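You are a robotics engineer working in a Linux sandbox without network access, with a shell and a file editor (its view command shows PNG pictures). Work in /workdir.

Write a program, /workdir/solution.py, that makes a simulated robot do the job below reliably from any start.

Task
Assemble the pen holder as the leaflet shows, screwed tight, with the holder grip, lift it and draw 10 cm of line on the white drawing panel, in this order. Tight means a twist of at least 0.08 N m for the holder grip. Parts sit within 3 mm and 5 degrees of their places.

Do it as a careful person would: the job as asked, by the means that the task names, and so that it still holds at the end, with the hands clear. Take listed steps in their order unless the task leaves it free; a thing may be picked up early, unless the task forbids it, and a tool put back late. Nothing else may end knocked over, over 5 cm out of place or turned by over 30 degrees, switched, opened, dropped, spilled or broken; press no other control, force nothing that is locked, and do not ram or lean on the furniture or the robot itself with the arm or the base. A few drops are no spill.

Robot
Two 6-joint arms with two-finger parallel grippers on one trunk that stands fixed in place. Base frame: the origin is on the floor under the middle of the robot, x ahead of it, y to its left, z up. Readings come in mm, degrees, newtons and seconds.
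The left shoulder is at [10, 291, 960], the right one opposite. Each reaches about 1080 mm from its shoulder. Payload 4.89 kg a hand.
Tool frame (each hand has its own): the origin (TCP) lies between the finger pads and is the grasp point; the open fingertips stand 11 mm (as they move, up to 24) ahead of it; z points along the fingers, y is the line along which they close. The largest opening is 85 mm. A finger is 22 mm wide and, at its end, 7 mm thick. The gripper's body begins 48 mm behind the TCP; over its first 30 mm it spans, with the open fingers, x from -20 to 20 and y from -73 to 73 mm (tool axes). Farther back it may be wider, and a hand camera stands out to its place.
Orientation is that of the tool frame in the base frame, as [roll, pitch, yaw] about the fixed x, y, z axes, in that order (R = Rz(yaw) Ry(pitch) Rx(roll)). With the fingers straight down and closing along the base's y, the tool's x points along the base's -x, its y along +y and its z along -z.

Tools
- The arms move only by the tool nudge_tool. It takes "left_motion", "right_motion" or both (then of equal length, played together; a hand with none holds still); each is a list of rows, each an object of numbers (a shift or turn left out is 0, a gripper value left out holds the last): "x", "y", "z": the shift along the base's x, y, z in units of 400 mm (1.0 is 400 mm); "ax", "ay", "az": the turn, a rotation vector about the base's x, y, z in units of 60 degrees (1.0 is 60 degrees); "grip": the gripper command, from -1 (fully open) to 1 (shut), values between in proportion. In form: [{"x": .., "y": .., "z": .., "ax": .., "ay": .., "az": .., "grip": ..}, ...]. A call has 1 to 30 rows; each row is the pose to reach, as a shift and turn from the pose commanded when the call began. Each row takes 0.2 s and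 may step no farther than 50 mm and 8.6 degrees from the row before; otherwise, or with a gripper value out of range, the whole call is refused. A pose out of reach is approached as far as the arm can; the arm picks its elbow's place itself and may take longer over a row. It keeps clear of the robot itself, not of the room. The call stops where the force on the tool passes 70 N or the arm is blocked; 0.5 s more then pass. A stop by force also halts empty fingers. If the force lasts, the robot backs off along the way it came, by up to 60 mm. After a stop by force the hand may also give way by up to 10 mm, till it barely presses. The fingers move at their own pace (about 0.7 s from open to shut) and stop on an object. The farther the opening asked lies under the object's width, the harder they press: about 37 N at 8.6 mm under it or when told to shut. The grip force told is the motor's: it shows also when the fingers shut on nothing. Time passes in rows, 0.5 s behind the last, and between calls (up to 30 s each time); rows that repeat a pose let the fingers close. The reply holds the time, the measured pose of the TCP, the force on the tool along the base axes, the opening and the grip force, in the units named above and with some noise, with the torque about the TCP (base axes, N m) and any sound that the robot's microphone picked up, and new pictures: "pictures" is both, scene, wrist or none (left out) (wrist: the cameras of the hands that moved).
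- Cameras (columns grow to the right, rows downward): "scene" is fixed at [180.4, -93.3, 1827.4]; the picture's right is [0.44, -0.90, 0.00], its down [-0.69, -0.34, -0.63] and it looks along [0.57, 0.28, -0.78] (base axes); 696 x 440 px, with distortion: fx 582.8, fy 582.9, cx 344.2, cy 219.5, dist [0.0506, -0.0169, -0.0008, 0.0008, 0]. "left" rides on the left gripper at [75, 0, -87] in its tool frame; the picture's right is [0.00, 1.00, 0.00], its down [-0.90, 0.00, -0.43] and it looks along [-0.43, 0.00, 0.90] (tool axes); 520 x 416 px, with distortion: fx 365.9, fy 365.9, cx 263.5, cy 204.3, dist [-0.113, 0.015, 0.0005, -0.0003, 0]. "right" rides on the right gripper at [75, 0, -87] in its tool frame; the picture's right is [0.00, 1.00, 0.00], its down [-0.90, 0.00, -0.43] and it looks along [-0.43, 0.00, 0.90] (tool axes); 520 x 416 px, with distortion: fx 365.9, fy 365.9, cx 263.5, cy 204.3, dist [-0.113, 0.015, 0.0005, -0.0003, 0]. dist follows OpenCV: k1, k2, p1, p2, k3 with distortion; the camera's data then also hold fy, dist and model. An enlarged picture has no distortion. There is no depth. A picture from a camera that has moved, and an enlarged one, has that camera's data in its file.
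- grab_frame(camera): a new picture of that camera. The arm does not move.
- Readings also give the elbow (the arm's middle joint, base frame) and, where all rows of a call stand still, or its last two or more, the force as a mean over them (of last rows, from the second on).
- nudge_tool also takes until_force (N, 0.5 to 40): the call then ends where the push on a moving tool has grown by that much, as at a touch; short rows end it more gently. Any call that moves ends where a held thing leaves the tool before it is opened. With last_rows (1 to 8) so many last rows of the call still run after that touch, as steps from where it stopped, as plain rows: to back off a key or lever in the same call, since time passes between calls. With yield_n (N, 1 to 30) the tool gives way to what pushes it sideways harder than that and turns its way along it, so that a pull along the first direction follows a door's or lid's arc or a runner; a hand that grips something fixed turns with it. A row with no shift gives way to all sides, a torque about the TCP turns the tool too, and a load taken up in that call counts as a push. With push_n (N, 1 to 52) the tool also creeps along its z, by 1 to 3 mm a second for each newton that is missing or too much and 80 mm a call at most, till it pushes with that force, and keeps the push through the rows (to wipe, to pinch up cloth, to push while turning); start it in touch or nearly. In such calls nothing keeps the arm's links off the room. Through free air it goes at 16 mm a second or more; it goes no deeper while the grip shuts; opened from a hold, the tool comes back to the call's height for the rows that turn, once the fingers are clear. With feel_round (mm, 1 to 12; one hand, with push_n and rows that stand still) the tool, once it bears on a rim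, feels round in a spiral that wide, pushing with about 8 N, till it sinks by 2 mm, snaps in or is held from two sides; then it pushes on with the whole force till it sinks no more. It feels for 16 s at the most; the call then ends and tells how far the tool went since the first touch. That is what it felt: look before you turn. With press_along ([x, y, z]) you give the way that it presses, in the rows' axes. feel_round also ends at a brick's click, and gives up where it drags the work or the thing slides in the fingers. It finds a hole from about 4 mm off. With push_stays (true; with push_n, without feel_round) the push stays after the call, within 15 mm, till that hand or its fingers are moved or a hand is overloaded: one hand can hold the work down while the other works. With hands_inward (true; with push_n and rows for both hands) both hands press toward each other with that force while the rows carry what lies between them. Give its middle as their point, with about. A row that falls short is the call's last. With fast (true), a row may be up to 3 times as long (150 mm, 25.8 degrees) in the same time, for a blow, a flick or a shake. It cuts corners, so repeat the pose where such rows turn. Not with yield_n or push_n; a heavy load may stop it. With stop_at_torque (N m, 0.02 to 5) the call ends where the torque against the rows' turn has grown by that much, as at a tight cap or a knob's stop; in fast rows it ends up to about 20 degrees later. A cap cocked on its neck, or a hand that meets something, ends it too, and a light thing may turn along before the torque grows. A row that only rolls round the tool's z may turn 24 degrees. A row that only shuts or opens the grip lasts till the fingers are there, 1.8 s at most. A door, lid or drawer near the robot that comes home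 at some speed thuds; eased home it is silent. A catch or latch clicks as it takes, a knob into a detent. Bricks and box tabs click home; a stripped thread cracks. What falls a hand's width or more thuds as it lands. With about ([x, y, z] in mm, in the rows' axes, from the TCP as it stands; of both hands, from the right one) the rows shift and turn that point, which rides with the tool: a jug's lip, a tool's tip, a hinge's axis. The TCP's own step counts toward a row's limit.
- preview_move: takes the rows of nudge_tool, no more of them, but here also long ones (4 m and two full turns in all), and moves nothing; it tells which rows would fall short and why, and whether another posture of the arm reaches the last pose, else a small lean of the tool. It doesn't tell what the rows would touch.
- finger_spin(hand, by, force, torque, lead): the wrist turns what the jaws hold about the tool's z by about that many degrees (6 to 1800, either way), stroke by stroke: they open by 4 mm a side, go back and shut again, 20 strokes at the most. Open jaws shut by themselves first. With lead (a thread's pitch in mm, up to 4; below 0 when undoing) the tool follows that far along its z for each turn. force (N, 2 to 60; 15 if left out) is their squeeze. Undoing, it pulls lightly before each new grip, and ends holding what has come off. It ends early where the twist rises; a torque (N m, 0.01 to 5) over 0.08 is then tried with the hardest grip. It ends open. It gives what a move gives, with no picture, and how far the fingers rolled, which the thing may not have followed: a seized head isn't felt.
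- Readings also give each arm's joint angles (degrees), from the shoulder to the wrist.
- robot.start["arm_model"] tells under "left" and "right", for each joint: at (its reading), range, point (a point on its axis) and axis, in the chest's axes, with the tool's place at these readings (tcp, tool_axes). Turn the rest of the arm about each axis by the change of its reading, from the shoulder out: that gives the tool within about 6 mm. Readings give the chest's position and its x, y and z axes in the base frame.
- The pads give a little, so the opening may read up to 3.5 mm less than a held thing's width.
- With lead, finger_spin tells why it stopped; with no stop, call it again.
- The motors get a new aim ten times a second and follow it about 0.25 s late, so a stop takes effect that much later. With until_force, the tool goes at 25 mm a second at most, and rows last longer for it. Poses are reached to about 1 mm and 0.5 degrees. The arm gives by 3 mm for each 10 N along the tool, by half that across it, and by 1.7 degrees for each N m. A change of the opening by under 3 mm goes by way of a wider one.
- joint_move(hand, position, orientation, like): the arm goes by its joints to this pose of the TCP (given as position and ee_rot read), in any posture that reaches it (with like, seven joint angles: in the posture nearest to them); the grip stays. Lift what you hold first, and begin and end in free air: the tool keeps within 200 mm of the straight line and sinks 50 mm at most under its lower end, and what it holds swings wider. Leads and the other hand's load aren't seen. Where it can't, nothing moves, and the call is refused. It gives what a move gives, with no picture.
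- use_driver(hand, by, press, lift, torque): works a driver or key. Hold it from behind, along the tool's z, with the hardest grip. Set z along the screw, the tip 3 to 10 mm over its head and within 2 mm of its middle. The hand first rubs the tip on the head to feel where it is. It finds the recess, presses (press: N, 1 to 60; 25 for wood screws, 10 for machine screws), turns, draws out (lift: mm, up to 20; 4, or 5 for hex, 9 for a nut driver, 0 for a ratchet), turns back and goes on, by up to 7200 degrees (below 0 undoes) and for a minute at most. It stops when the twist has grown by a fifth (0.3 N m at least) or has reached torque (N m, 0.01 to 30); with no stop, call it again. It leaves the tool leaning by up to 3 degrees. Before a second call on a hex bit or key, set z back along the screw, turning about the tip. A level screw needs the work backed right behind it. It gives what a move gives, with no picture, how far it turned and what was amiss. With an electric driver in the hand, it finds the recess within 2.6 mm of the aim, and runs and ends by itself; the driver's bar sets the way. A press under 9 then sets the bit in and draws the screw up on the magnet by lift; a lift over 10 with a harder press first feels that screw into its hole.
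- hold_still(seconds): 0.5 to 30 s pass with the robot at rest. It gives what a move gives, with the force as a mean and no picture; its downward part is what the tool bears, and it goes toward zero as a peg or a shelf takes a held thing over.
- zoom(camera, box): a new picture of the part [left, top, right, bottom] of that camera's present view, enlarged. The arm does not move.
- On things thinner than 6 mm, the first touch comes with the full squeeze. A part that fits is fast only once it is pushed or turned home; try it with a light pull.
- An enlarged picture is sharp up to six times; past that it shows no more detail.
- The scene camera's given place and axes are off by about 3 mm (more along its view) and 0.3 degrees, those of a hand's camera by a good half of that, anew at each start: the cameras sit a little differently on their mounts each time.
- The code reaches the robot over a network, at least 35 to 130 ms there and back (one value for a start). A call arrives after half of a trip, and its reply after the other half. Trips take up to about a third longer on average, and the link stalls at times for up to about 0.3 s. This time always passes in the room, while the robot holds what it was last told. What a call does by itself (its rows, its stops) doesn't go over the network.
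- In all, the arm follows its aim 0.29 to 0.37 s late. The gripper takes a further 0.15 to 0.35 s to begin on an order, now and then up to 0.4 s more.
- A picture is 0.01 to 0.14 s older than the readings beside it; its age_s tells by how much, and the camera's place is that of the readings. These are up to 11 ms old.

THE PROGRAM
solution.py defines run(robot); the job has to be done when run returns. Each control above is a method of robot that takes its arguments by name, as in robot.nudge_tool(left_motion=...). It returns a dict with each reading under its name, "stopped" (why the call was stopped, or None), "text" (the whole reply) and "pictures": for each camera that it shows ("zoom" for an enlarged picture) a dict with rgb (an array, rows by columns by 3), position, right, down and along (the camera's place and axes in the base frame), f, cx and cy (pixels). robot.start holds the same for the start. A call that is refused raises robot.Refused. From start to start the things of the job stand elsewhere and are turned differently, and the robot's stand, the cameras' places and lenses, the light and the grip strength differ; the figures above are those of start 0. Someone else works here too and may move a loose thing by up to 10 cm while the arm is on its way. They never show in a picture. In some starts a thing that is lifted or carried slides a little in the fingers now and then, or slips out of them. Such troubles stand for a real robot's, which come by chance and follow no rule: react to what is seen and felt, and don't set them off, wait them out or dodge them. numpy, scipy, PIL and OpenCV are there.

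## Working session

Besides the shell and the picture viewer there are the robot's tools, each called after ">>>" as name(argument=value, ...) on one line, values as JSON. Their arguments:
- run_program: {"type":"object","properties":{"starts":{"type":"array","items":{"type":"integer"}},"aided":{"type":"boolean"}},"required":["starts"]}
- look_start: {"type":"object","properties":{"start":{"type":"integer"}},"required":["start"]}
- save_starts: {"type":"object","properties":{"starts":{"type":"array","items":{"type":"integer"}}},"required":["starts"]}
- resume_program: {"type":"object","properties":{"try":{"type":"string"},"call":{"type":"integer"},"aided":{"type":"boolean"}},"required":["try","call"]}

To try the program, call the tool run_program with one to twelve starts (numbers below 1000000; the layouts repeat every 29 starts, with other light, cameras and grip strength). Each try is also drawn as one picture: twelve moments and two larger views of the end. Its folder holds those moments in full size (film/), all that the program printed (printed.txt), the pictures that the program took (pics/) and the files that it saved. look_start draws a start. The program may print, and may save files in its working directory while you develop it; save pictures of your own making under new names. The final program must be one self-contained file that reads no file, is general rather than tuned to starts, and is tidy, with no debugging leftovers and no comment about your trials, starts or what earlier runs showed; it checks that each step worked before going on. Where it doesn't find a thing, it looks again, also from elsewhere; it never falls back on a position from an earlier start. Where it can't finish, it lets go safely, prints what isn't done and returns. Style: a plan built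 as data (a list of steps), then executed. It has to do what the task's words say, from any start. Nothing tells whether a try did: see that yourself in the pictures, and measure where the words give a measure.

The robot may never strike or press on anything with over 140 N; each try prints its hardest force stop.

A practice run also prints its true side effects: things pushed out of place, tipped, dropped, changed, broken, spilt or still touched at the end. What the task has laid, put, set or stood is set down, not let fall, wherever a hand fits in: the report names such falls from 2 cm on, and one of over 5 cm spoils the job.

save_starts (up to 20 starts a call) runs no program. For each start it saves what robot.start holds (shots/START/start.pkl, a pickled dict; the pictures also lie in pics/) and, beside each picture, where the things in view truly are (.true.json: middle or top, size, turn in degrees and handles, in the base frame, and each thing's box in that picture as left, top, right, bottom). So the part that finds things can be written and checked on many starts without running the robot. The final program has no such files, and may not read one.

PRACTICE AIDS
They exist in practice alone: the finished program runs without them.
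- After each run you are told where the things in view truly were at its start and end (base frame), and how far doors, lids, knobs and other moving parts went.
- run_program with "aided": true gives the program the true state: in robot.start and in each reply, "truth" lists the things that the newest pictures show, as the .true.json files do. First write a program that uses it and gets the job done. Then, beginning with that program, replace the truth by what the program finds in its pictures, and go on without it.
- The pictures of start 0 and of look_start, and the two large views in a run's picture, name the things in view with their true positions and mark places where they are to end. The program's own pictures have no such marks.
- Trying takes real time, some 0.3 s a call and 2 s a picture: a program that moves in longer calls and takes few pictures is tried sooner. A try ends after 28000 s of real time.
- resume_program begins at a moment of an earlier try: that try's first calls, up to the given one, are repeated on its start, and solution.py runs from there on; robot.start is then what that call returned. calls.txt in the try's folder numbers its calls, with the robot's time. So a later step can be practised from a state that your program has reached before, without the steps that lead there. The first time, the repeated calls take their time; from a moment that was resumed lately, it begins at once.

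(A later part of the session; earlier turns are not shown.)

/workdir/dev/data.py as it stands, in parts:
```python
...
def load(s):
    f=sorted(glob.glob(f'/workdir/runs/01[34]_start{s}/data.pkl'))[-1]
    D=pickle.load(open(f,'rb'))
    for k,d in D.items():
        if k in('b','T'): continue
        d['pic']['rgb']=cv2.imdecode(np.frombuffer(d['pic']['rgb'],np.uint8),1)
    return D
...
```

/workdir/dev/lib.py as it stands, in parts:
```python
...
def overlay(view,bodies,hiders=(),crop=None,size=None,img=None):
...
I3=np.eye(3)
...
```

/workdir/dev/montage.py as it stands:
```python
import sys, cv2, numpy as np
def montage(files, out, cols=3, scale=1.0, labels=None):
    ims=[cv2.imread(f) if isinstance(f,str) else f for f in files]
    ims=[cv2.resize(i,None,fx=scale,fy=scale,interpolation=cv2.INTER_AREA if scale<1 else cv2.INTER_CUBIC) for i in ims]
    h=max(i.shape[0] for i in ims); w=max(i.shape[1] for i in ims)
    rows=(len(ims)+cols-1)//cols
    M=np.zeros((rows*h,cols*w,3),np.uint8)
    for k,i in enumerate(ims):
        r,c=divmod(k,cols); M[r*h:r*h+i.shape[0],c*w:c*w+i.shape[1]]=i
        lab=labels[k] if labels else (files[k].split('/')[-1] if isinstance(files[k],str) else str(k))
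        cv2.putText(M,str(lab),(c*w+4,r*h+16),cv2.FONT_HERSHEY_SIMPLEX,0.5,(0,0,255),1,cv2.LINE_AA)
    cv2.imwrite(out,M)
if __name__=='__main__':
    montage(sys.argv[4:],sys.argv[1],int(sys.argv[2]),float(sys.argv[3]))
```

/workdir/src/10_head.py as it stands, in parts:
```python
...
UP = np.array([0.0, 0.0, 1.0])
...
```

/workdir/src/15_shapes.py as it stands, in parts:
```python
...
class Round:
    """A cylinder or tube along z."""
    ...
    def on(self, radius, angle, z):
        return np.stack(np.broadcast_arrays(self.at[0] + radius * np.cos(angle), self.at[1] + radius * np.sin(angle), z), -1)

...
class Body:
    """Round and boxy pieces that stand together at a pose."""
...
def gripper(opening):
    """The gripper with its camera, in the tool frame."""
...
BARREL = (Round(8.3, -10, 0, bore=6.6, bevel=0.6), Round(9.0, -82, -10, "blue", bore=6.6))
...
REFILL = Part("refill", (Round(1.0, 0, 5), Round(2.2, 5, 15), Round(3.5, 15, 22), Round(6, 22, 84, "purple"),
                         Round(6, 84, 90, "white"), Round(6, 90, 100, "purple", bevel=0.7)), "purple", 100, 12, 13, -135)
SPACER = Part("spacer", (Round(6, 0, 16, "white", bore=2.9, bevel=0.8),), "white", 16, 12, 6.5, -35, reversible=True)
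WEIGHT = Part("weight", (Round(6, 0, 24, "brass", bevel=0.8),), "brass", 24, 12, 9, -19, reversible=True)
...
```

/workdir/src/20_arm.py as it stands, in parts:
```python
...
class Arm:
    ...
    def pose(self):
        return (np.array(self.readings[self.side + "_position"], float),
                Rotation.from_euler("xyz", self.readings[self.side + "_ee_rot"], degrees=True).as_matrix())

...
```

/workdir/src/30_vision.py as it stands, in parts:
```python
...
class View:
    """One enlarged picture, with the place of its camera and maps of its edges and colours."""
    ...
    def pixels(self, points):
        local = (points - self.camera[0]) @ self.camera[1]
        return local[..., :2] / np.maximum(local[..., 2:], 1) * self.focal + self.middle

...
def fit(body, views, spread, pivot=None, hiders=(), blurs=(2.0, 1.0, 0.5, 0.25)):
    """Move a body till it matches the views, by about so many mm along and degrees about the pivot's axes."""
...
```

>>> run_program(starts=[16,11,27,12,1,5], aided=true)

```text
start 16: the program ran to its end; ended at 103 s after 55 calls; force stops 0; side effects: none; picture: runs/019_start16/film.png
truly, at the start (base frame, mm): felt refill middle [789.0, 2.0, 955.0], turned -74.0 degrees; spacer middle [679.0, -12.0, 886.0], turned -27.0 degrees; brass weight middle [820.0, -27.0, 914.0], turned 83.0 degrees; holder grip middle [745.0, -76.0, 914.0], turned -74.0 degrees; white drawing panel middle [898.0, 367.0, 884.0], turned -90.0 degrees
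truly, at the end (base frame, mm): felt refill middle [840.0, 130.0, 951.0], turned -76.0 degrees; spacer middle [679.0, -12.0, 886.0], turned -27.0 degrees; brass weight middle [820.0, -27.0, 914.0], turned 83.0 degrees; holder grip middle [745.0, -76.0, 914.0], turned -74.0 degrees; white drawing panel middle [898.0, 367.0, 884.0], turned -90.0 degrees; holder barrel middle [840.0, 130.0, 975.0], turned -90.0 degrees; pen holder parts board middle [767.0, -37.0, 912.0], turned -74.0 degrees; assembly stand middle [840.0, 130.0, 917.0], turned -90.0 degrees; pen cap middle [830.0, -173.0, 893.0], turned -70.0 degrees; ruler middle [772.0, -278.0, 882.0], turned -88.0 degrees; drawing frame middle [900.0, 375.0, 883.0], turned -90.0 degrees; circle stencil middle [842.0, -305.0, 881.0], turned -78.0 degrees; board eraser middle [1000.0, -192.0, 894.0], turned -6.0 degrees; pen middle [909.0, 466.0, 894.0], turned 107.0 degrees; loop wand middle [918.0, -294.0, 890.0], turned 90.0 degrees; wavy front clamp lever middle [791.0, 565.0, 894.0], turned to -0.0 degrees (shut 0.0, open 90.0)
truly, parts that move: wavy front clamp lever turns from 0 (shut) to 90 (open) degrees: -0 at the start, -0 to -0 on the way, -0 at the end; wavy rear clamp lever turns from 0 (shut) to 90 (open) degrees: -0 at the start, -0 to -0 on the way, -0 at the end; main switch turns from 0 (shut) to 90 (open) degrees: 90 at the start, 90 to 90 on the way, 90 at the end; light knob turns from 0 (shut) to 90 (open) degrees: 90 at the start, 90 to 90 on the way, 90 at the end; wand switch slides from 0 (shut) to 8 (open) mm: 0 at the start, 0 to 0 on the way, 0 at the end
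Mishap: no hand can get at the spacer.
Mishap: the spacer is not to be seen.
Mishap: no hand can get at the spacer.
Stopped: 3 attempts failed. Not done: put the spacer into the barrel; put the weight into the barrel; set the grip on the barrel; screw the grip tight; draw the line; take the hands away.

start 11: the program ran to its end; ended at 105 s after 54 calls; force stops 0; side effects: none; picture: runs/019_start11/film.png
truly, at the start (base frame, mm): felt refill middle [654.0, -121.0, 955.0], turned -90.0 degrees; spacer middle [626.0, -107.0, 908.0], turned 142.0 degrees; brass weight middle [624.0, -195.0, 914.0], turned -103.0 degrees; holder grip middle [591.0, -185.0, 914.0], turned -90.0 degrees; white drawing panel middle [748.0, 267.0, 884.0], turned -90.0 degrees; holder barrel middle [690.0, 30.0, 975.0], turned -90.0 degrees; pen holder parts board middle [623.0, -153.0, 912.0], turned -90.0 degrees
truly, at the end (base frame, mm): spacer middle [626.0, -107.0, 908.0], turned 142.0 degrees; brass weight middle [624.0, -195.0, 914.0], turned -103.0 degrees; holder grip middle [591.0, -185.0, 914.0], turned -90.0 degrees; white drawing panel middle [748.0, 267.0, 884.0], turned -90.0 degrees; holder barrel middle [690.0, 30.0, 975.0], turned -90.0 degrees; pen holder parts board middle [623.0, -153.0, 912.0], turned -90.0 degrees; pen cap middle [680.0, -273.0, 893.0], turned -70.0 degrees; assembly stand middle [690.0, 30.0, 917.0], turned -90.0 degrees; ruler middle [622.0, -378.0, 882.0], turned -88.0 degrees; drawing frame middle [750.0, 275.0, 883.0], turned -90.0 degrees; circle stencil middle [692.0, -405.0, 881.0], turned -78.0 degrees; board eraser middle [850.0, -292.0, 894.0], turned -6.0 degrees; loop wand middle [768.0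, -394.0, 890.0], turned 90.0 degrees; wavy front clamp lever middle [641.0, 465.0, 894.0], turned to -0.0 degrees (shut 0.0, open 90.0); wavy contour stand middle [669.0, 496.0, 1019.0], turned -135.0 degrees; cube pallet middle [855.0, -412.0, 886.0], turned -90.0 degrees
truly, parts that move: wavy front clamp lever turns from 0 (shut) to 90 (open) degrees: -0 at the start, -0 to -0 on the way, -0 at the end; wavy rear clamp lever turns from 0 (shut) to 90 (open) degrees: -0 at the start, -0 to -0 on the way, -0 at the end; wand switch slides from 0 (shut) to 8 (open) mm: 0 at the start, 0 to 0 on the way, 0 at the end
Mishap: no hand can get at the spacer.
Mishap: no hand can get at the spacer.
Mishap: no hand can get at the spacer.
Stopped: 3 attempts failed. Not done: put the spacer into the barrel; put the weight into the barrel; set the grip on the barrel; screw the grip tight; draw the line; take the hands away.

start 27: the program ran to its end; ended at 169 s after 98 calls; force stops 0; side effects: none; picture: runs/019_start27/film.png
truly, at the start (base frame, mm): felt refill middle [759.0, -16.0, 955.0], turned -76.0 degrees; spacer middle [774.0, -78.0, 910.0], turned -76.0 degrees; brass weight middle [697.0, -59.0, 908.0], turned 13.0 degrees; holder grip middle [712.0, -94.0, 914.0], turned -76.0 degrees; white drawing panel middle [798.0, 368.0, 884.0], turned -90.0 degrees; holder barrel middle [740.0, 130.0, 975.0], turned -90.0 degrees; ruler middle [672.0, -278.0, 882.0], turned -88.0 degrees; pen cap middle [730.0, -173.0, 893.0], turned -70.0 degrees; pen holder parts board middle [735.0, -55.0, 912.0], turned -76.0 degrees
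truly, at the end (base frame, mm): felt refill middle [740.0, 130.0, 951.0], turned -40.0 degrees; brass weight middle [697.0, -59.0, 908.0], turned 13.0 degrees; holder grip middle [712.0, -94.0, 914.0], turned -76.0 degrees; white drawing panel middle [798.0, 368.0, 884.0], turned -90.0 degrees; holder barrel middle [740.0, 130.0, 975.0], turned -90.0 degrees; pen holder parts board middle [735.0, -55.0, 912.0], turned -76.0 degrees; pen cap middle [730.0, -173.0, 893.0], turned -70.0 degrees; assembly stand middle [740.0, 130.0, 917.0], turned -90.0 degrees; ruler middle [672.0, -278.0, 882.0], turned -88.0 degrees; drawing frame middle [800.0, 375.0, 883.0], turned -90.0 degrees; board eraser middle [900.0, -192.0, 894.0], turned -6.0 degrees; circle stencil middle [742.0, -305.0, 881.0], turned -78.0 degrees; loop wand middle [818.0, -293.0, 890.0], turned 90.0 degrees; pen middle [809.0, 467.0, 894.0], turned 107.0 degrees; wavy front clamp lever middle [690.0, 565.0, 894.0], turned to -0.0 degrees (shut 0.0, open 90.0); cube pallet middle [905.0, -312.0, 886.0], turned -90.0 degrees
truly, parts that move: wavy front clamp lever turns from 0 (shut) to 90 (open) degrees: -0 at the start, -0 to -0 on the way, -0 at the end; wand switch slides from 0 (shut) to 8 (open) mm: 0 at the start, 0 to 0 on the way, 0 at the end
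Mishap: no hand can get at the weight.
Mishap: no hand can get at the weight.
Mishap: no hand can get at the weight.
Stopped: 3 attempts failed. Not done: put the weight into the barrel; set the grip on the barrel; screw the grip tight; draw the line; take the hands away.

start 12: the program ran to its end; ended at 562 s after 325 calls; force stops 0; side effects: none; picture: runs/019_start12/film.png
truly, at the start (base frame, mm): felt refill middle [831.0, -148.0, 955.0], turned -82.0 degrees; spacer middle [840.0, -211.0, 910.0], turned -82.0 degrees; brass weight middle [816.0, -124.0, 914.0], turned 165.0 degrees; holder grip middle [756.0, -185.0, 916.0], turned -47.0 degrees; white drawing panel middle [898.0, 217.0, 884.0], turned -90.0 degrees; main switch middle [456.0, -70.0, 785.0], turned to 90.0 degrees (shut 0.0, open 90.0)
truly, at the end (base frame, mm): holder grip middle [840.0, -20.0, 1039.0], turned -53.0 degrees; white drawing panel middle [898.0, 217.0, 884.0], turned -90.0 degrees
truly, parts that move: main switch turns from 0 (shut) to 90 (open) degrees: 90 at the start, 90 to 90 on the way, 90 at the end; wavy front clamp lever turns from 0 (shut) to 90 (open) degrees: -0 at the start, -0 to -0 on the way, -0 at the end; wavy rear clamp lever turns from 0 (shut) to 90 (open) degrees: -0 at the start, -0 to -0 on the way, -0 at the end; spiral front clamp lever turns from 0 (shut) to 90 (open) degrees: -0 at the start, -0 to -0 on the way, -0 at the end; wand switch slides from 0 (shut) to 8 (open) mm: 0 at the start, 0 to 0 on the way, 0 at the end; light knob turns from 0 (shut) to 90 (open) degrees: 90 at the start, 90 to 90 on the way, 90 at the end; spiral rear clamp lever turns from 0 (shut) to 90 (open) degrees: -0 at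 the start, -0 to -0 on the way, -0 at the end
Mishap: too little of the spacer stands out of the fingers.
Mishap: too little of the spacer stands out of the fingers.
The line is 125 mm long.
All done.

start 1: the program ran to its end; ended at 487 s after 249 calls; force stops 0; side effects: ph barrel tipped; picture: runs/019_start1/film.png
truly, at the start (base frame, mm): felt refill middle [868.0, -164.0, 955.0], turned -90.0 degrees; spacer middle [868.0, -228.0, 910.0], turned -90.0 degrees; brass weight middle [787.0, -146.0, 914.0], turned 144.0 degrees; holder grip middle [804.0, -228.0, 914.0], turned -90.0 degrees; white drawing panel middle [848.0, 217.0, 884.0], turned -90.0 degrees; ruler middle [722.0, -428.0, 882.0], turned -88.0 degrees; pen cap middle [780.0, -323.0, 893.0], turned -70.0 degrees
truly, at the end (base frame, mm): felt refill middle [806.0, 51.0, 894.0], turned -92.0 degrees; brass weight middle [884.0, 51.0, 892.0], turned -90.0 degrees; holder grip middle [891.0, 51.0, 893.0], turned 90.0 degrees; white drawing panel middle [848.0, 217.0, 884.0], turned -90.0 degrees; assembly stand middle [790.0, -20.0, 917.0], turned -90.0 degrees; holder barrel middle [827.0, 51.0, 894.0], turned -91.0 degrees; pen holder parts board middle [836.0, -196.0, 912.0], turned -90.0 degrees; pen cap middle [780.0, -323.0, 893.0], turned -70.0 degrees; drawing frame middle [850.0, 225.0, 883.0], turned -90.0 degrees; ruler middle [722.0, -428.0, 882.0], turned -88.0 degrees; leaflet middle [1166.0, -12.0, 1013.0], turned -97.0 degrees; board eraser middle [950.0, -342.0, 894.0], turned -6.0 degrees; main switch middle [406.0, -70.0, 785.0], turned to 90.0 degrees (shut 0.0, open 90.0); light knob middle [405.0, -170.0, 785.0], turned to 90.0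 degrees (shut 0.0, open 90.0); pen middle [859.0, 317.0, 894.0], turned 107.0 degrees; circle stencil middle [792.0, -455.0, 881.0], turned -78.0 degrees
truly, parts that move: wavy front clamp lever turns from 0 (shut) to 90 (open) degrees: -0 at the start, -0 to -0 on the way, -0 at the end; wavy rear clamp lever turns from 0 (shut) to 90 (open) degrees: -0 at the start, -0 to -0 on the way, -0 at the end; spiral front clamp lever turns from 0 (shut) to 90 (open) degrees: -0 at the start, -0 to -0 on the way, -0 at the end; wand switch slides from 0 (shut) to 8 (open) mm: 0 at the start, 0 to 0 on the way, 0 at the end; main switch turns from 0 (shut) to 90 (open) degrees: 90 at the start, 90 to 90 on the way, 90 at the end; light knob turns from 0 (shut) to 90 (open) degrees: 90 at the start, 90 to 90 on the way, 90 at the end
Mishap: the holder has slipped out of the fingers.
Mishap: the holder is no longer where it was seen.
Mishap: the holder is no longer where it was seen.
Stopped: 3 attempts failed. Not done: draw the line; take the hands away.

start 5: the program ran to its end; ended at 147 s after 82 calls; force stops 0; side effects: none; picture: runs/019_start5/film.png
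truly, at the start (base frame, mm): felt refill middle [893.0, -133.0, 955.0], turned -97.0 degrees; spacer middle [886.0, -197.0, 910.0], turned -97.0 degrees; brass weight middle [895.0, -159.0, 914.0], turned -95.0 degrees; holder grip middle [822.0, -189.0, 914.0], turned -97.0 degrees; white drawing panel middle [848.0, 268.0, 884.0], turned -90.0 degrees
truly, at the end (base frame, mm): felt refill middle [790.0, 30.0, 951.0], turned -82.0 degrees; brass weight middle [895.0, -159.0, 914.0], turned -95.0 degrees; holder grip middle [822.0, -189.0, 914.0], turned -97.0 degrees; white drawing panel middle [848.0, 268.0, 884.0], turned -90.0 degrees; holder barrel middle [790.0, 30.0, 975.0], turned -90.0 degrees; pen cap middle [780.0, -273.0, 893.0], turned -70.0 degrees; pen holder parts board middle [857.0, -161.0, 912.0], turned -97.0 degrees; assembly stand middle [790.0, 30.0, 917.0], turned -90.0 degrees; board eraser middle [950.0, -292.0, 894.0], turned -6.0 degrees; ruler middle [722.0, -378.0, 882.0], turned -88.0 degrees; circle stencil middle [792.0, -405.0, 881.0], turned -78.0 degrees; drawing frame middle [850.0, 275.0, 883.0], turned -90.0 degrees; wand switch middle [868.0, -427.0, 903.0], slid to 0.0 (shut 0.0, open 8.0); loop wand middle [868.0, -393.0, 890.0], turned 90.0 degrees; pen middle [1068.0, -330.0, 961.0], turned -86.0 degrees; cube pallet middle [955.0, -412.0, 886.0], turned -90.0 degrees
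truly, parts that move: wavy front clamp lever turns from 0 (shut) to 90 (open) degrees: -0 at the start, -0 to -0 on the way, -0 at the end; wavy rear clamp lever turns from 0 (shut) to 90 (open) degrees: -0 at the start, -0 to -0 on the way, -0 at the end; main switch turns from 0 (shut) to 90 (open) degrees: 90 at the start, 90 to 90 on the way, 90 at the end; wand switch slides from 0 (shut) to 8 (open) mm: 0 at the start, 0 to 0 on the way, 0 at the end
Mishap: no hand can get at the weight.
Mishap: no hand can get at the weight.
Mishap: no hand can get at the weight.
Stopped: 3 attempts failed. Not done: put the weight into the barrel; set the grip on the barrel; screw the grip tight; draw the line; take the hands away.
```

```bash
cd /workdir; grep -E "grasp|hold |RAISE|strokes|tighten|seated [a-z]" runs/019_start12/log.txt | grep -v "fit " | cut -c1-220; echo; awk '$1>=270' runs/019_start1/log.txt | grep -v "fit sight_mouth" | cut -c1-250 | head -60
```

```text
19 grasp refill at [818.98, -154.09, 1010.99] z [0.51, 0.27, -0.82] tilt 35 True heading 37.15 margin 44.26 roll 161.93
40 hold refill foot [812.0, -38.91, 1046.47] centre [812.25, -39.18, 1096.47] tilt 0.42 true ([813.0, -40.0, 1097.0], 0)
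54 seated refill -2.71
58 grasp spacer at [828.66, -216.29, 931.25] z [0.52, 0.23, -0.82] tilt 25 True heading 37.11 margin 34.51 roll 164.37
85 hold spacer foot [814.45, -39.37, 1046.63] centre [815.24, -38.73, 1054.57] tilt 7.3 true ([815.0, -39.0, 1056.0], 9)
86 hold spacer foot [816.18, -38.68, 1048.77] centre [816.44, -38.57, 1056.77] tilt 2.01 true ([816.0, -38.0, 1057.0], 2)
86 RAISE too little of the spacer stands out of the fingers
102 grasp spacer at [828.61, -218.39, 931.59] z [0.51, 0.27, -0.82] tilt 35 True heading 37.09 margin 38.09 roll 156.65
131 hold spacer foot [814.07, -40.56, 1047.37] centre [814.24, -40.44, 1055.36] tilt 1.48 true ([814.0, -41.0, 1056.0], 2)
131 RAISE too little of the spacer stands out of the fingers
147 grasp spacer at [828.4, -216.54, 932.01] z [0.55, 0.1, -0.83] tilt 25 True heading 37.11 margin 50.48 roll 160.38
174 hold spacer foot [812.78, -38.01, 1047.59] centre [813.45, -37.51, 1055.55] tilt 6.0 true ([813.0, -37.0, 1056.0], 9)
175 hold spacer foot [813.05, -38.2, 1047.56] centre [813.32, -37.97, 1055.55] tilt 2.58 true ([813.0, -37.0, 1056.0], 5)
188 seated spacer -0.02
192 grasp weight at [809.42, -116.71, 935.82] z [0.39, -0.42, -0.82] tilt 35 True heading 37.11 margin 33.29 roll -114.68
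226 hold weight foot [810.99, -41.18, 1046.3] centre [810.88, -41.2, 1058.3] tilt 0.53 true ([811.0, -41.0, 1060.0], 0)
240 seated weight 1.56
245 grasp grip at [745.85, -197.73, 932.91] z [0.49, 0.44, -0.75] tilt 35 True heading 37.1 margin 84.12 roll 144.05
266 hold grip foot [811.72, -39.27, 1046.63] centre [811.81, -39.33, 1059.13] tilt 0.47 true ([812.0, -39.0, 1060.0], 0)
277 seated grip 0.22
283 strokes 28 -79.46 20.54
475 tighten from -42.41 to -55.91 True rest -0.02 T [-0.02, 0.04, 0.17]
480 seated grip 0.61
499 grasp holder at [832.95, -9.58, 1051.28] z [0.32, -0.48, -0.82] tilt 35 False heading -9.93 margin 69.03 roll -36.08
520 hold holder foot [839.77, 137.4, 908.87] centre [841.0, 137.21, 983.86] tilt 0.95 true ([839.0, 137.0, 1048.0], 0)
536 hold holder foot [839.54, -21.28, 973.7] centre [838.6, -20.24, 1048.69] tilt 1.07 true ([838.0, -19.0, 1111.0], 1)

274   follow left True None short by [0.12, -0.03, -0.37] F [0.0, 1.3, 3.9] T [0.08, 0.06, 0.04] w 24.8 {'stop_at_torque': 0.1}
280   settled [-0.02, -0.57, -0.43]
286   follow left True None short by [-0.18, 0.07, -0.55] F [-1.6, 0.1, 0.4] T [-0.02, 0.14, -0.05] w 25.2 {'stop_at_torque': 0.1}
292   settled [0.38, 0.03, 0.05]
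299   follow left True None short by [0.32, -0.03, -0.12] F [0.5, 0.6, 0.0] T [0.01, -0.09, 0.01] w 25.2 {'stop_at_torque': 0.1}
308   settled [-0.12, 0.43, -0.28]
315   follow left True None short by [-0.48, 0.47, -0.7] F [0.3, 0.3, -0.1] T [0.06, -0.07, 0.02] w 25.1 {'stop_at_torque': 0.1}
321   settled [-0.32, 0.23, -0.2]
327   follow left True None short by [-0.18, 0.17, 0.13] F [-1.6, 1.4, 3.1] T [0.09, 0.12, 0.02] w 25.3 {'stop_at_torque': 0.1}
333   settled [-0.02, 0.03, -0.23]
339   follow left True None short by [0.02, -0.53, 0.15] F [-0.8, 0.4, 0.3] T [0.01, 0.04, -0.01] w 25.5 {'stop_at_torque': 0.1}
345   settled [0.08, -0.67, -0.45]
351   follow left True None short by [-0.08, 0.07, 0.58] F [-1.1, -0.6, 0.2] T [0.0, 0.1, 0.03] w 25.4 {'stop_at_torque': 0.1}
357   settled [0.58, 0.13, -0.48]
364   follow left True None short by [0.22, 0.57, 0.2] F [0.5, 0.9, 2.3] T [0.04, -0.02, 0.03] w 25.2 {'stop_at_torque': 0.1}
372   settled [-0.22, 0.23, -0.3]
377   follow left False stopped in row 10 (left hand): the torque grew by the amount asked; the commanded pose is now the measured one short by [-0.08, -0.53, 0.26] F [-1.0, -1.3, -0.7] T [-0.03, 0.01, -0.01] w 25.2 {'stop_at_torque': 0.1}
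378   twist 0.0
379   twist 0.12
381   twist 0.14
382   twist 0.15
384   twist 0.15
386   twist 0.18
387   twist 0.16
389   twist 0.12
390   twist 0.41
390 tighten from -43.97 to -55.97 True rest 0.0 T [-0.01, 0.0, 0.41]
396   fit sight_seated e 0.59 c 0.97 moved [-0.09, 0.17, 0.37] tilt 0.0
396 seated grip 0.37
400 panel [853.39, 221.52, 885.36] 0.72 0.89
414   fit find_lane e 0.88 c 0.85 moved [-3.15, 3.92, 0.0] tilt 0.0
414 lane [[790.02, 138.09, 885.36], [790.34, 263.09, 885.36]]
414 grasp holder at [782.37, -9.4, 1052.36] z [0.32, -0.48, -0.82] tilt 35 False heading -11.12 margin 70.32 roll -35.21
421   fit pick_up e 0.74 c 0.92 moved [0.07, 0.4, 0.0] tilt 0.0
426   settled [-0.64, -0.14, 0.54]
428   follow left True None short by [-0.43, 1.23, 0.02] F [0.2, 0.1, -1.2] T [-0.01, -0.02, -0.03] w 34.9 {'until_force': 6}
430   grip 0 25.2
434 RAISE the holder has slipped out of the fingers
442 panel [853.37, 223.19, 885.36] 0.73 0.9
456   fit find_lane e 0.88 c 0.85 moved [-3.01, 1.93, 0.0] tilt 0.0
456 lane [[790.19, 137.74, 885.36], [790.44, 262.74, 885.36]]
456 grasp holder at [782.37, -9.4, 1052.36] z [0.32, -0.48, -0.82] tilt 35 False heading -11.13 margin 70.32 roll -35.21
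462   fit pick_up e 0.12 c 0.0 moved [-3.31, 3.15, 0.0] tilt 0.0
462 RAISE the holder is no longer where it was seen
466 panel [854.44, 221.22, 885.36] 0.73 0.88
480   fit find_lane e 0.85 c 0.85 moved [-3.81, 3.95, 0.0] tilt 0.0
480 lane [[790.52, 137.75, 885.36], [790.68, 262.75, 885.36]]
480 grasp holder at [782.37, -9.4, 1052.36] z [0.32, -0.48, -0.82] tilt 35 False heading -11.12 margin 70.32 roll -35.21
487   fit pick_up e 0.13 c 0.0 moved [-2.32, 3.32, 0.0] tilt 0.0
487 RAISE the holder is no longer where it was seen
487 RAISE 3 attempts failed
```

```bash
cd /workdir && cd runs/019_start1; grep -n "" calls.txt | awk '$2>=425 && $2<=443' | cut -c1-100; ls film | tr '\n' ' '; cd ../019_start12;  python3 ../../dev/montage.py /tmp/m.png 1 1.0 $(ls ov_*hold.jpg | sed -n '2p;4p;5p')
```

```text
230:230 426.0 s nudge_tool
231:231 428.4 s nudge_tool
232:232 430.0 s nudge_tool
233:233 431.6 s nudge_tool
234:234 433.7 s nudge_tool
235:235 435.3 s nudge_tool
236:236 436.7 s nudge_tool
237:237 438.5 s nudge_tool
238:238 441.6 s nudge_tool
239:239 441.8 s zoom
00_0s.png 01_34s.png 02_58s.png 03_85s.png 04_107s.png 05_136s.png 06_177s.png 07_220s.png 08_282s.png 09_332s.png 10_414s.png 11_487s.png 
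```

View /tmp/m.png

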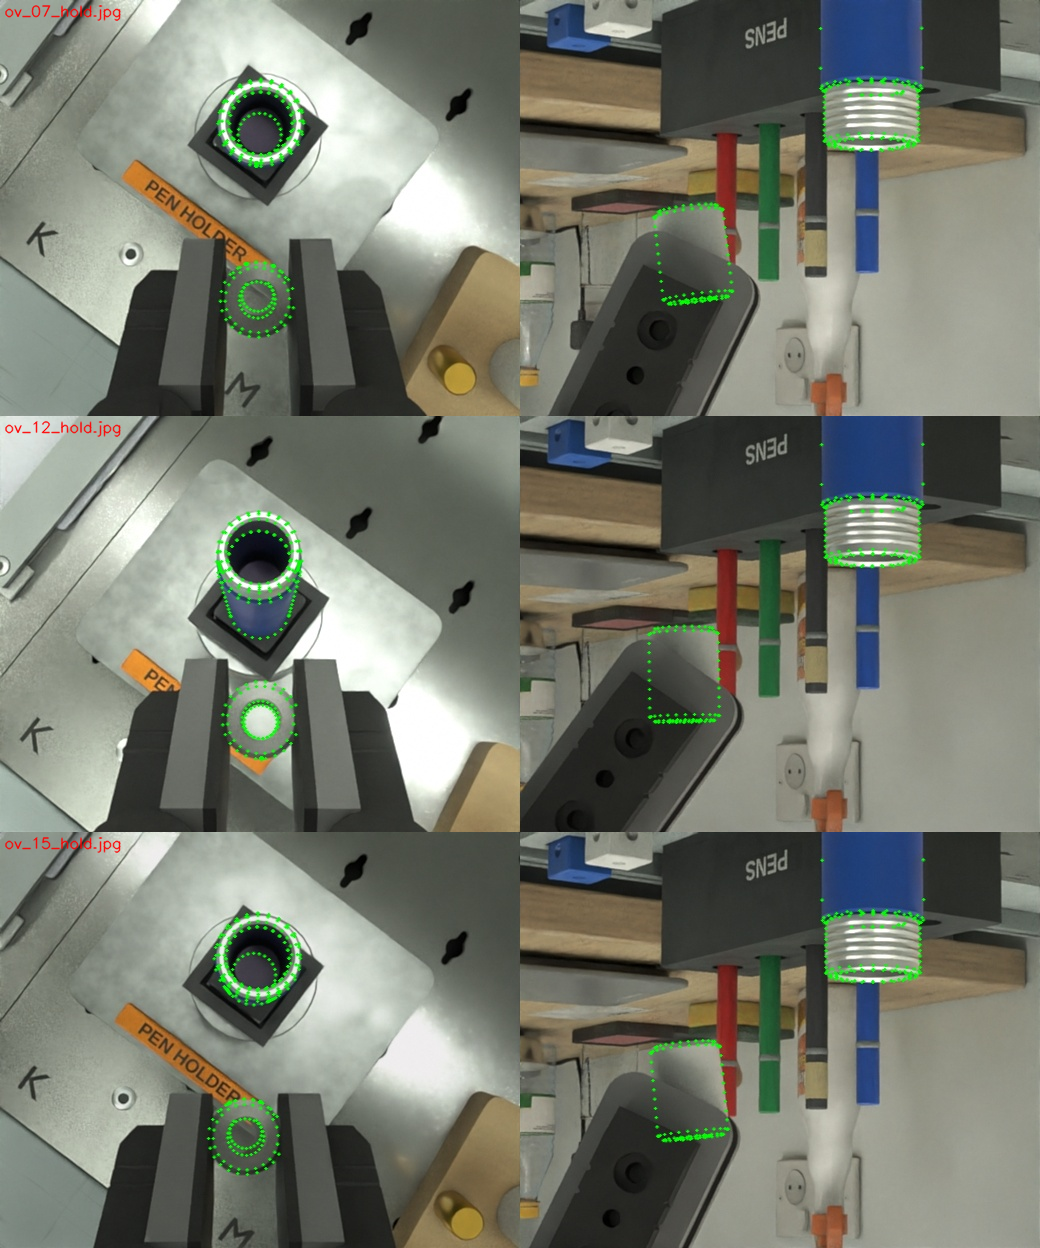

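View /workdir/runs/019_start1/film.png

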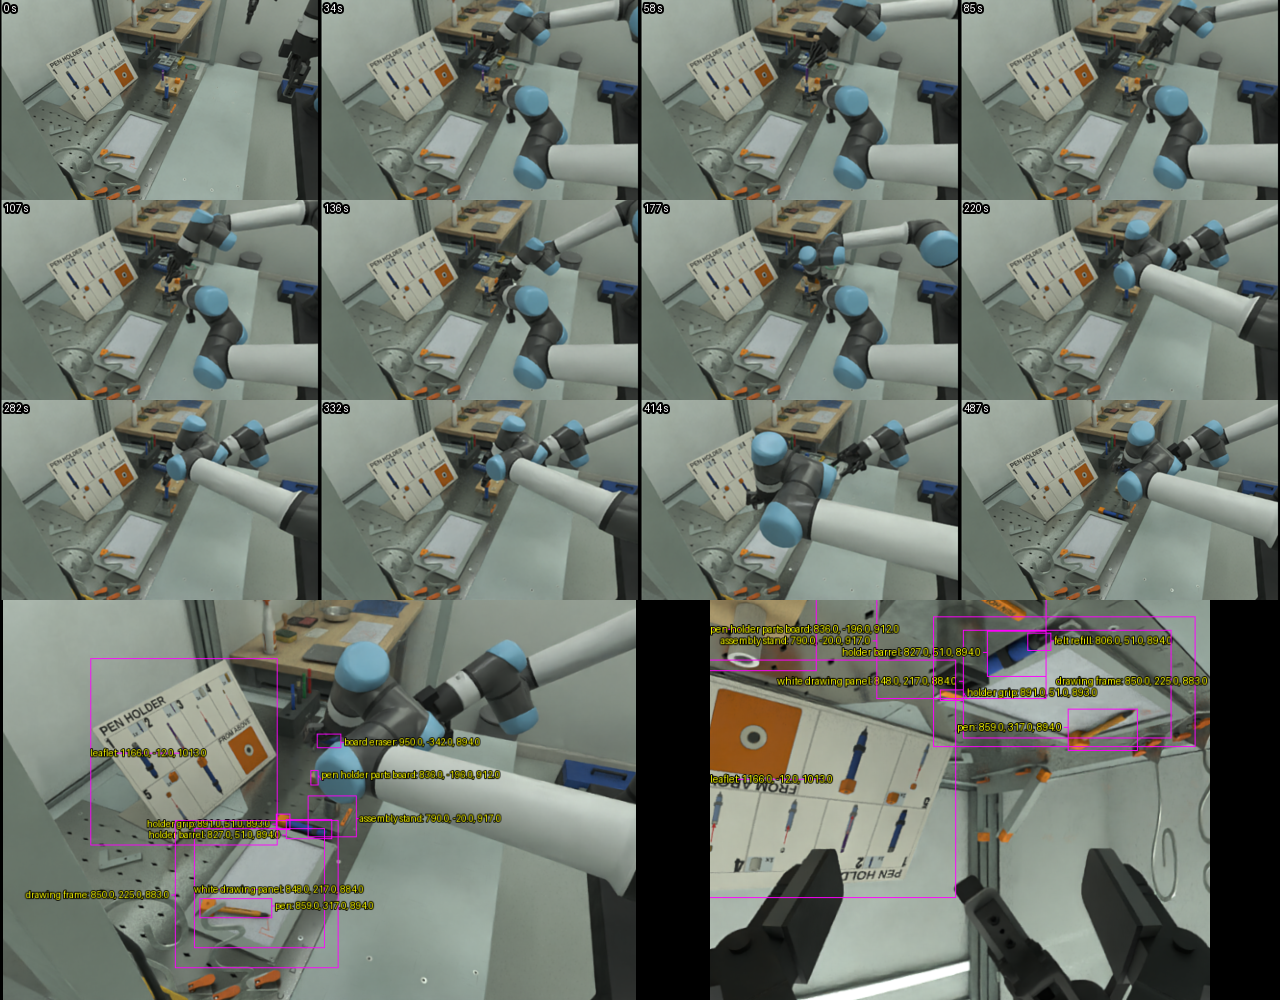

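```bash
cd /workdir && cat dev/data.py | head -40; python3 - <<'E'
import json,glob,pickle
for f in sorted(glob.glob('shots/27/pics/*.true.json'))[:1]:
    d=json.load(open(f)); print(f, type(d))
    for t in (d if isinstance(d,list) else d.get('things',d)):
        if any(k in t['name'] for k in ('weight','grip','stand','leaflet')): print(t)
s=pickle.load(open('shots/27/start.pkl','rb'))
print(s['arm_model']['right']['range'], s['arm_model']['left']['range'])
E
```

```text
import pickle,glob,cv2,numpy as np
def load(s):
    f=sorted(glob.glob(f'/workdir/runs/01[34]_start{s}/data.pkl'))[-1]
    D=pickle.load(open(f,'rb'))
    for k,d in D.items():
        if k in('b','T'): continue
        d['pic']['rgb']=cv2.imdecode(np.frombuffer(d['pic']['rgb'],np.uint8),1)
    return D
STARTS=sorted(int(f.split('_start')[1].split('/')[0]) for f in glob.glob('/workdir/runs/01[34]_start*/data.pkl'))
shots/27/pics/000_left.true.json <class 'dict'>
{'name': 'brass weight', 'centre': [697.0, -59.0, 908.0], 'size': [12.0, 12.0, 24.0], 'yaw': 13.0, 'tilt': 90, 'foot_top_z': [900.0, 916.0]}
{'name': 'holder grip', 'centre': [712.0, -94.0, 914.0], 'size': [25.0, 25.0, 25.0], 'yaw': -76.0, 'tilt': 0, 'foot_top_z': [902.0, 927.0], 'box': [66, 285, 78, 300]}
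[[-170.0, 170.0], [-95.0, 112.0], [0.0, 0.0], [2.0, 164.0], [-66.0, 273.0], [-170.0, 170.0], [-175.0, 175.0]] [[-170.0, 170.0], [-95.0, 112.0], [0.0, 0.0], [2.0, 164.0], [-66.0, 273.0], [-170.0, 170.0], [-175.0, 175.0]]
```

```bash
cd /workdir && cat > dev/layouts.py <<'E'
import json,glob,pickle,numpy as np
def truth(s):
    T={}
    for k in (s,s+29):
        for f in glob.glob(f'/workdir/shots/{k}/pics/*.true.json'):
            d=json.load(open(f))
            things=d['things'] if 'things' in d else next(v for v in d.values() if isinstance(v,list))
            for t in things: T.setdefault(t['name'],t)
    return T
if __name__=='__main__':
    for s in range(29):
        T=truth(s); g=lambda n:(T[n]['centre'],T[n].get('yaw'),T[n].get('tilt')) if n in T else None
        b=np.array(T['white drawing panel']['centre'])[:2]+[-58,-237.5]
        print(s,b,*[f"{n.split()[-1]} {np.round(np.array(T[n]['centre'])-[*b,0]).astype(int).tolist()} {T[n]['yaw']:.0f}/{T[n]['tilt']}" if n in T else n+' ?' for n in ('pen holder parts board','spacer','brass weight','holder grip')])
E
python3 dev/layouts.py
```

```text
0 [790.  180.5] pen holder parts board ? spacer [-63, -192, 910] 21/0 weight [-90, -200, 914] -95/0 grip [-69, -240, 914] -89/0
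1 [790.  -20.5] pen holder parts board ? spacer [78, -208, 910] -90/0 weight [-3, -126, 914] 144/0 grip [14, -208, 914] -90/0
2 [740.   30.5] pen holder parts board ? spacer [-6, -236, 910] -100/0 weight [-74, -190, 914] 173/0 grip [-69, -224, 914] -100/0
3 [840.   80.5] pen holder parts board ? spacer [-6, -230, 910] -128/0 weight [-21, -104, 914] 0/0 grip [-82, -188, 914] -103/0
4 [740.  -19.5] pen holder parts board ? spacer [42, -204, 910] -113/0 weight [11, -150, 914] 169/0 grip [-17, -180, 914] -113/0
5 [790.   30.5] pen holder parts board ? spacer [96, -228, 910] -97/0 weight [105, -190, 914] -95/0 grip [32, -220, 914] -97/0
6 [690.   29.5] board [-72, -146, 912] -87/0 spacer [-38, -176, 910] -87/0 weight [-44, -140, 914] -56/0 grip [-102, -180, 914] -87/0
7 [690.   80.5] pen holder parts board ? spacer [96, -202, 910] -103/0 weight [48, -124, 914] -103/0 grip [34, -186, 914] -103/0
8 [790.   79.5] pen holder parts board ? spacer [-60, -222, 910] -103/0 weight [-70, -186, 914] -89/0 grip [-122, -206, 914] -103/0
9 [740.  130.5] board [-77, -188, 912] -121/0 spacer [-66, -232, 910] -121/0 weight [-93, -122, 914] -167/0 grip [-121, -200, 914] -121/0
10 [840.  -19.5] pen holder parts board ? spacer [-51, -182, 910] -91/0 weight [-46, -150, 914] -122/0 grip [-134, -192, 914] -64/0
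11 [690.   29.5] board [-67, -182, 912] -90/0 spacer [-64, -136, 908] 142/90 weight [-66, -224, 914] -103/0 grip [-99, -214, 914] -90/0
12 [840.  -20.5] pen holder parts board ? spacer [0, -190, 910] -82/0 weight [-24, -104, 914] 165/0 grip [-84, -164, 916] -47/7
13 [740.  129.5] pen holder parts board ? spacer [80, -208, 910] -114/0 weight [56, -106, 914] -135/0 grip [21, -182, 914] -114/0
14 [790.   29.5] pen holder parts board ? spacer [14, -212, 910] -118/0 weight [17, -120, 914] -151/0 grip [-43, -182, 914] -118/0
15 [690.  -19.5] pen holder parts board ? spacer [-4, -206, 910] -85/0 weight [-100, -142, 914] -40/0 grip [-68, -212, 914] -85/0
16 [840.  129.5] pen holder parts board ? spacer [-161, -142, 886] -27/90 weight [-20, -156, 914] 83/0 grip [-95, -206, 914] -74/0
17 [690.  130.5] pen holder parts board ? spacer [-49, -230, 910] -92/0 weight [-60, -190, 914] -7/0 grip [-123, -210, 917] -78/13
18 [740.   80.5] pen holder parts board ? spacer [29, -208, 910] -69/0 weight [11, -176, 914] -123/0 grip [-61, -182, 917] 52/10
19 [790.  -19.5] pen holder parts board ? spacer [-1, -190, 910] -93/0 weight [-76, -96, 914] -118/0 grip [-65, -188, 914] -93/0
20 [790.  179.5] pen holder parts board ? spacer [-16, -168, 910] -52/0 weight [-106, -156, 914] -52/0 grip [-72, -230, 917] -80/12
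21 [740.  180.5] pen holder parts board ? spacer [65, -172, 910] -59/0 weight [-24, -178, 914] 123/0 grip [10, -204, 914] -59/0
22 [790.   29.5] pen holder parts board ? spacer [7, -224, 910] -107/0 weight [21, -200, 914] 22/0 grip [-64, -192, 917] -162/15
23 [790.   79.5] pen holder parts board ? spacer [93, -194, 910] -91/0 weight [64, -206, 914] 86/0 grip [41, -134, 917] -54/9
24 [840.  130.5] pen holder parts board ? spacer [-43, -174, 910] 141/0 weight [-92, -144, 914] 45/0 grip [-47, -226, 914] -77/0
25 [790.   80.5] pen holder parts board ? spacer [41, -208, 910] -93/0 weight [2, -166, 914] -59/0 grip [-23, -204, 914] -93/0
26 [790.  130.5] pen holder parts board ? spacer [-14, -192, 910] -90/0 weight [-47, -116, 914] -31/0 grip [-95, -178, 914] -120/0
27 [740.  130.5] board [-5, -186, 912] -76/0 spacer [34, -208, 910] -76/0 weight [-43, -190, 908] 13/90 grip [-28, -224, 914] -76/0
28 [690.  -19.5] pen holder parts board ? spacer [-55, -200, 910] -110/0 weight [-72, -148, 914] -51/0 grip [-115, -178, 914] -110/0
```

```bash
cd /workdir && cat > dev/t_bore.py <<'E'
import glob,pickle,sys
exec(open('/workdir/dev/lib.py').read())
def undump(d,k,side):
    v=d['views'][k]
    return View(dict(rgb=v['rgb'],f=v['f'],cx=v['middle'][0],cy=v['middle'][1]),v['camera'],Body(gripper(v['opening']),v['hand']),d['balance'][side])
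if __name__=='__main__':
  ims=[];labs=[]
  for f in sorted(glob.glob('/workdir/runs/019*/dump.pkl')):
    D=[d for d in pickle.load(open(f,'rb')) if d['tag']=='peer']
    for n,d in enumerate(D[:4]):
        v=undump(d,0,'right'); m=d['mouth']
        out=[]
        for part in (REFILL,SPACER,WEIGHT):
            r=fit(Body(part.pieces,(m+part.seat*UP,I3)),[v],[.6,.6,2,0,0,0],(m,I3),[Body(BARREL,(m,I3))])
            out.append('%.2f/%.2f/%+.1f'%(r.edge,r.colour,r.body.pose[0][2]-m[2]-part.seat))
        print(f.split('/')[-2],n,*out)
        ims.append(overlay(v,[],crop=(m,10),size=160)); labs.append(f.split('/')[-2][9:]+' '+str(n))
  montage(ims,'/tmp/m.png',7,1,labs)
E
python3 dev/t_bore.py
```

```text
019_start1 0 0.37/0.00/+1.5 0.60/0.00/+1.4 0.73/0.00/+0.5
019_start1 1 0.58/0.18/+0.8 0.45/0.18/+0.5 0.81/0.00/-0.1
019_start1 2 0.82/0.07/+4.2 0.86/0.79/-0.7 0.83/0.00/+0.0
019_start1 3 0.65/0.00/+7.4 0.48/0.00/+4.1 0.83/0.74/+0.0
019_start11 0 0.33/0.00/+2.6 0.63/0.00/+0.6 0.74/0.00/+2.4
019_start11 1 0.69/0.10/-0.0 0.55/0.13/+1.5 0.83/0.00/+0.0
019_start12 0 0.40/0.00/-1.5 0.61/0.09/+2.3 0.69/0.00/+2.0
019_start12 1 0.74/0.10/-1.8 0.54/0.13/+0.9 0.82/0.00/+0.8
019_start12 2 0.77/0.03/+2.5 0.83/0.77/-0.5 0.83/0.00/+0.0
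019_start12 3 0.47/0.00/+5.4 0.50/0.00/+4.0 0.83/0.85/-0.0
019_start16 0 0.53/0.00/+1.0 0.58/0.00/+0.1 0.70/0.00/+0.5
019_start16 1 0.73/0.11/-0.8 0.50/0.14/+2.6 0.80/0.00/-0.0
019_start27 0 0.31/0.00/-0.1 0.58/0.00/-0.6 0.73/0.00/+0.1
019_start27 1 0.65/0.17/-0.9 0.50/0.14/+2.2 0.79/0.00/+0.1
019_start27 2 0.76/0.09/+0.9 0.86/0.79/-0.6 0.83/0.00/-0.0
019_start5 0 0.70/0.00/+1.0 0.79/0.08/+1.2 0.71/0.00/+0.0
019_start5 1 0.71/0.06/+0.6 0.52/0.27/+2.0 0.83/0.00/+0.3
019_start5 2 0.80/0.02/+1.5 0.85/0.80/-0.2 0.83/0.00/-0.0
```

View /tmp/m.png

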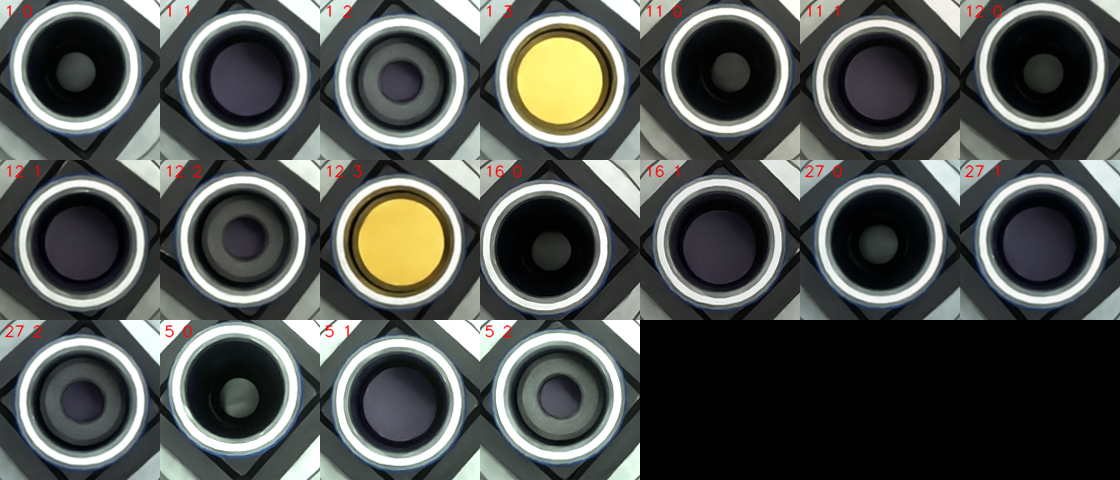

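```bash
cd /workdir && cat > dev/t_bore2.py <<'E'
exec(open('/workdir/dev/t_bore.py').read().split("if __name__")[0])
rows=[]
for f in sorted(glob.glob(sys.argv[1])):
    D=[d for d in pickle.load(open(f,'rb')) if d['tag']=='peer']
    for n,d in enumerate(D[:4]):
        v=undump(d,0,'right'); m=d['mouth']
        def at(r,z):
            p=m+Round(1,0,0).on(r,np.arange(24)*np.pi/12,z)
            px=v.pixels(p).round().astype(int)
            return np.median(v.hsv[px[:,1],px[:,0]],0)
        a,b,c=at(4.3,-35),at(4.1,-19),at(7.6,0)
        rows.append((n,f.split('/')[-2][4:],'refill ring',a.round(2),'spacer ring',b.round(2),'rim',c.round(2)))
for r in sorted(rows,key=lambda r:r[0]): print(*r)
E
python3 dev/t_bore2.py 'runs/019*/dump.pkl'
```

```text
0 start1 refill ring [199.72   0.27   7.06] spacer ring [196.89   0.29   7.25] rim [2.4143e+02 8.0000e-02 6.7150e+01]
0 start11 refill ring [195.43   0.33   6.84] spacer ring [206.58   0.3    7.49] rim [2.5256e+02 6.0000e-02 9.1530e+01]
0 start12 refill ring [178.52   0.38   3.06] spacer ring [188.17   0.43   2.81] rim [2.4167e+02 7.0000e-02 5.0850e+01]
0 start16 refill ring [93.09  0.3   5.27] spacer ring [95.11  0.23  6.08] rim [2.4612e+02 4.0000e-02 6.3720e+01]
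0 start27 refill ring [205.61   0.36   4.62] spacer ring [205.79   0.39   4.65] rim [3.5073e+02 8.0000e-02 2.5537e+02]
0 start5 refill ring [150.83   0.21  15.08] spacer ring [154.02   0.18  16.62] rim [2.2585e+02 1.0000e-01 1.0495e+02]
1 start1 refill ring [2.6715e+02 2.5000e-01 7.2610e+01] spacer ring [2.6666e+02 2.5000e-01 6.7580e+01] rim [3.1882e+02 1.0000e-01 2.1460e+02]
1 start11 refill ring [2.6784e+02 2.3000e-01 5.9790e+01] spacer ring [2.6784e+02 2.3000e-01 5.9950e+01] rim [2.7880e+02 6.0000e-02 2.5078e+02]
1 start12 refill ring [2.7147e+02 2.3000e-01 5.3410e+01] spacer ring [2.720e+02 2.300e-01 5.326e+01] rim [3.2172e+02 5.0000e-02 2.4155e+02]
1 start16 refill ring [2.6913e+02 2.3000e-01 5.4190e+01] spacer ring [2.684e+02 2.300e-01 5.377e+01] rim [3.0583e+02 5.0000e-02 2.3657e+02]
1 start27 refill ring [2.6181e+02 2.5000e-01 5.9270e+01] spacer ring [2.6162e+02 2.5000e-01 5.8780e+01] rim [3.5184e+02 9.0000e-02 2.7080e+02]
1 start5 refill ring [2.6887e+02 2.0000e-01 9.1210e+01] spacer ring [2.6804e+02 2.0000e-01 9.0390e+01] rim [3.2421e+02 1.2000e-01 2.8859e+02]
2 start1 refill ring [3.0393e+02 4.0000e-02 1.0503e+02] spacer ring [3.0520e+02 4.0000e-02 1.0485e+02] rim [3.2510e+02 1.0000e-01 2.8038e+02]
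2 start12 refill ring [3.3694e+02 4.0000e-02 8.2760e+01] spacer ring [3.308e+02 4.000e-02 8.299e+01] rim [3.0786e+02 7.0000e-02 2.6415e+02]
2 start27 refill ring [2.7563e+02 3.0000e-02 9.0560e+01] spacer ring [2.8114e+02 3.0000e-02 8.9360e+01] rim [3.4432e+02 1.0000e-01 2.8022e+02]
2 start5 refill ring [3.2592e+02 3.0000e-02 1.1727e+02] spacer ring [3.2581e+02 3.0000e-02 1.2054e+02] rim [3.2337e+02 1.1000e-01 2.7594e+02]
3 start1 refill ring [ 44.7    0.53 283.32] spacer ring [ 44.8    0.54 283.28] rim [3.2475e+02 9.0000e-02 2.7569e+02]
3 start12 refill ring [ 40.77   0.65 263.28] spacer ring [ 40.86   0.65 263.01] rim [3.2393e+02 6.0000e-02 2.5544e+02]
```

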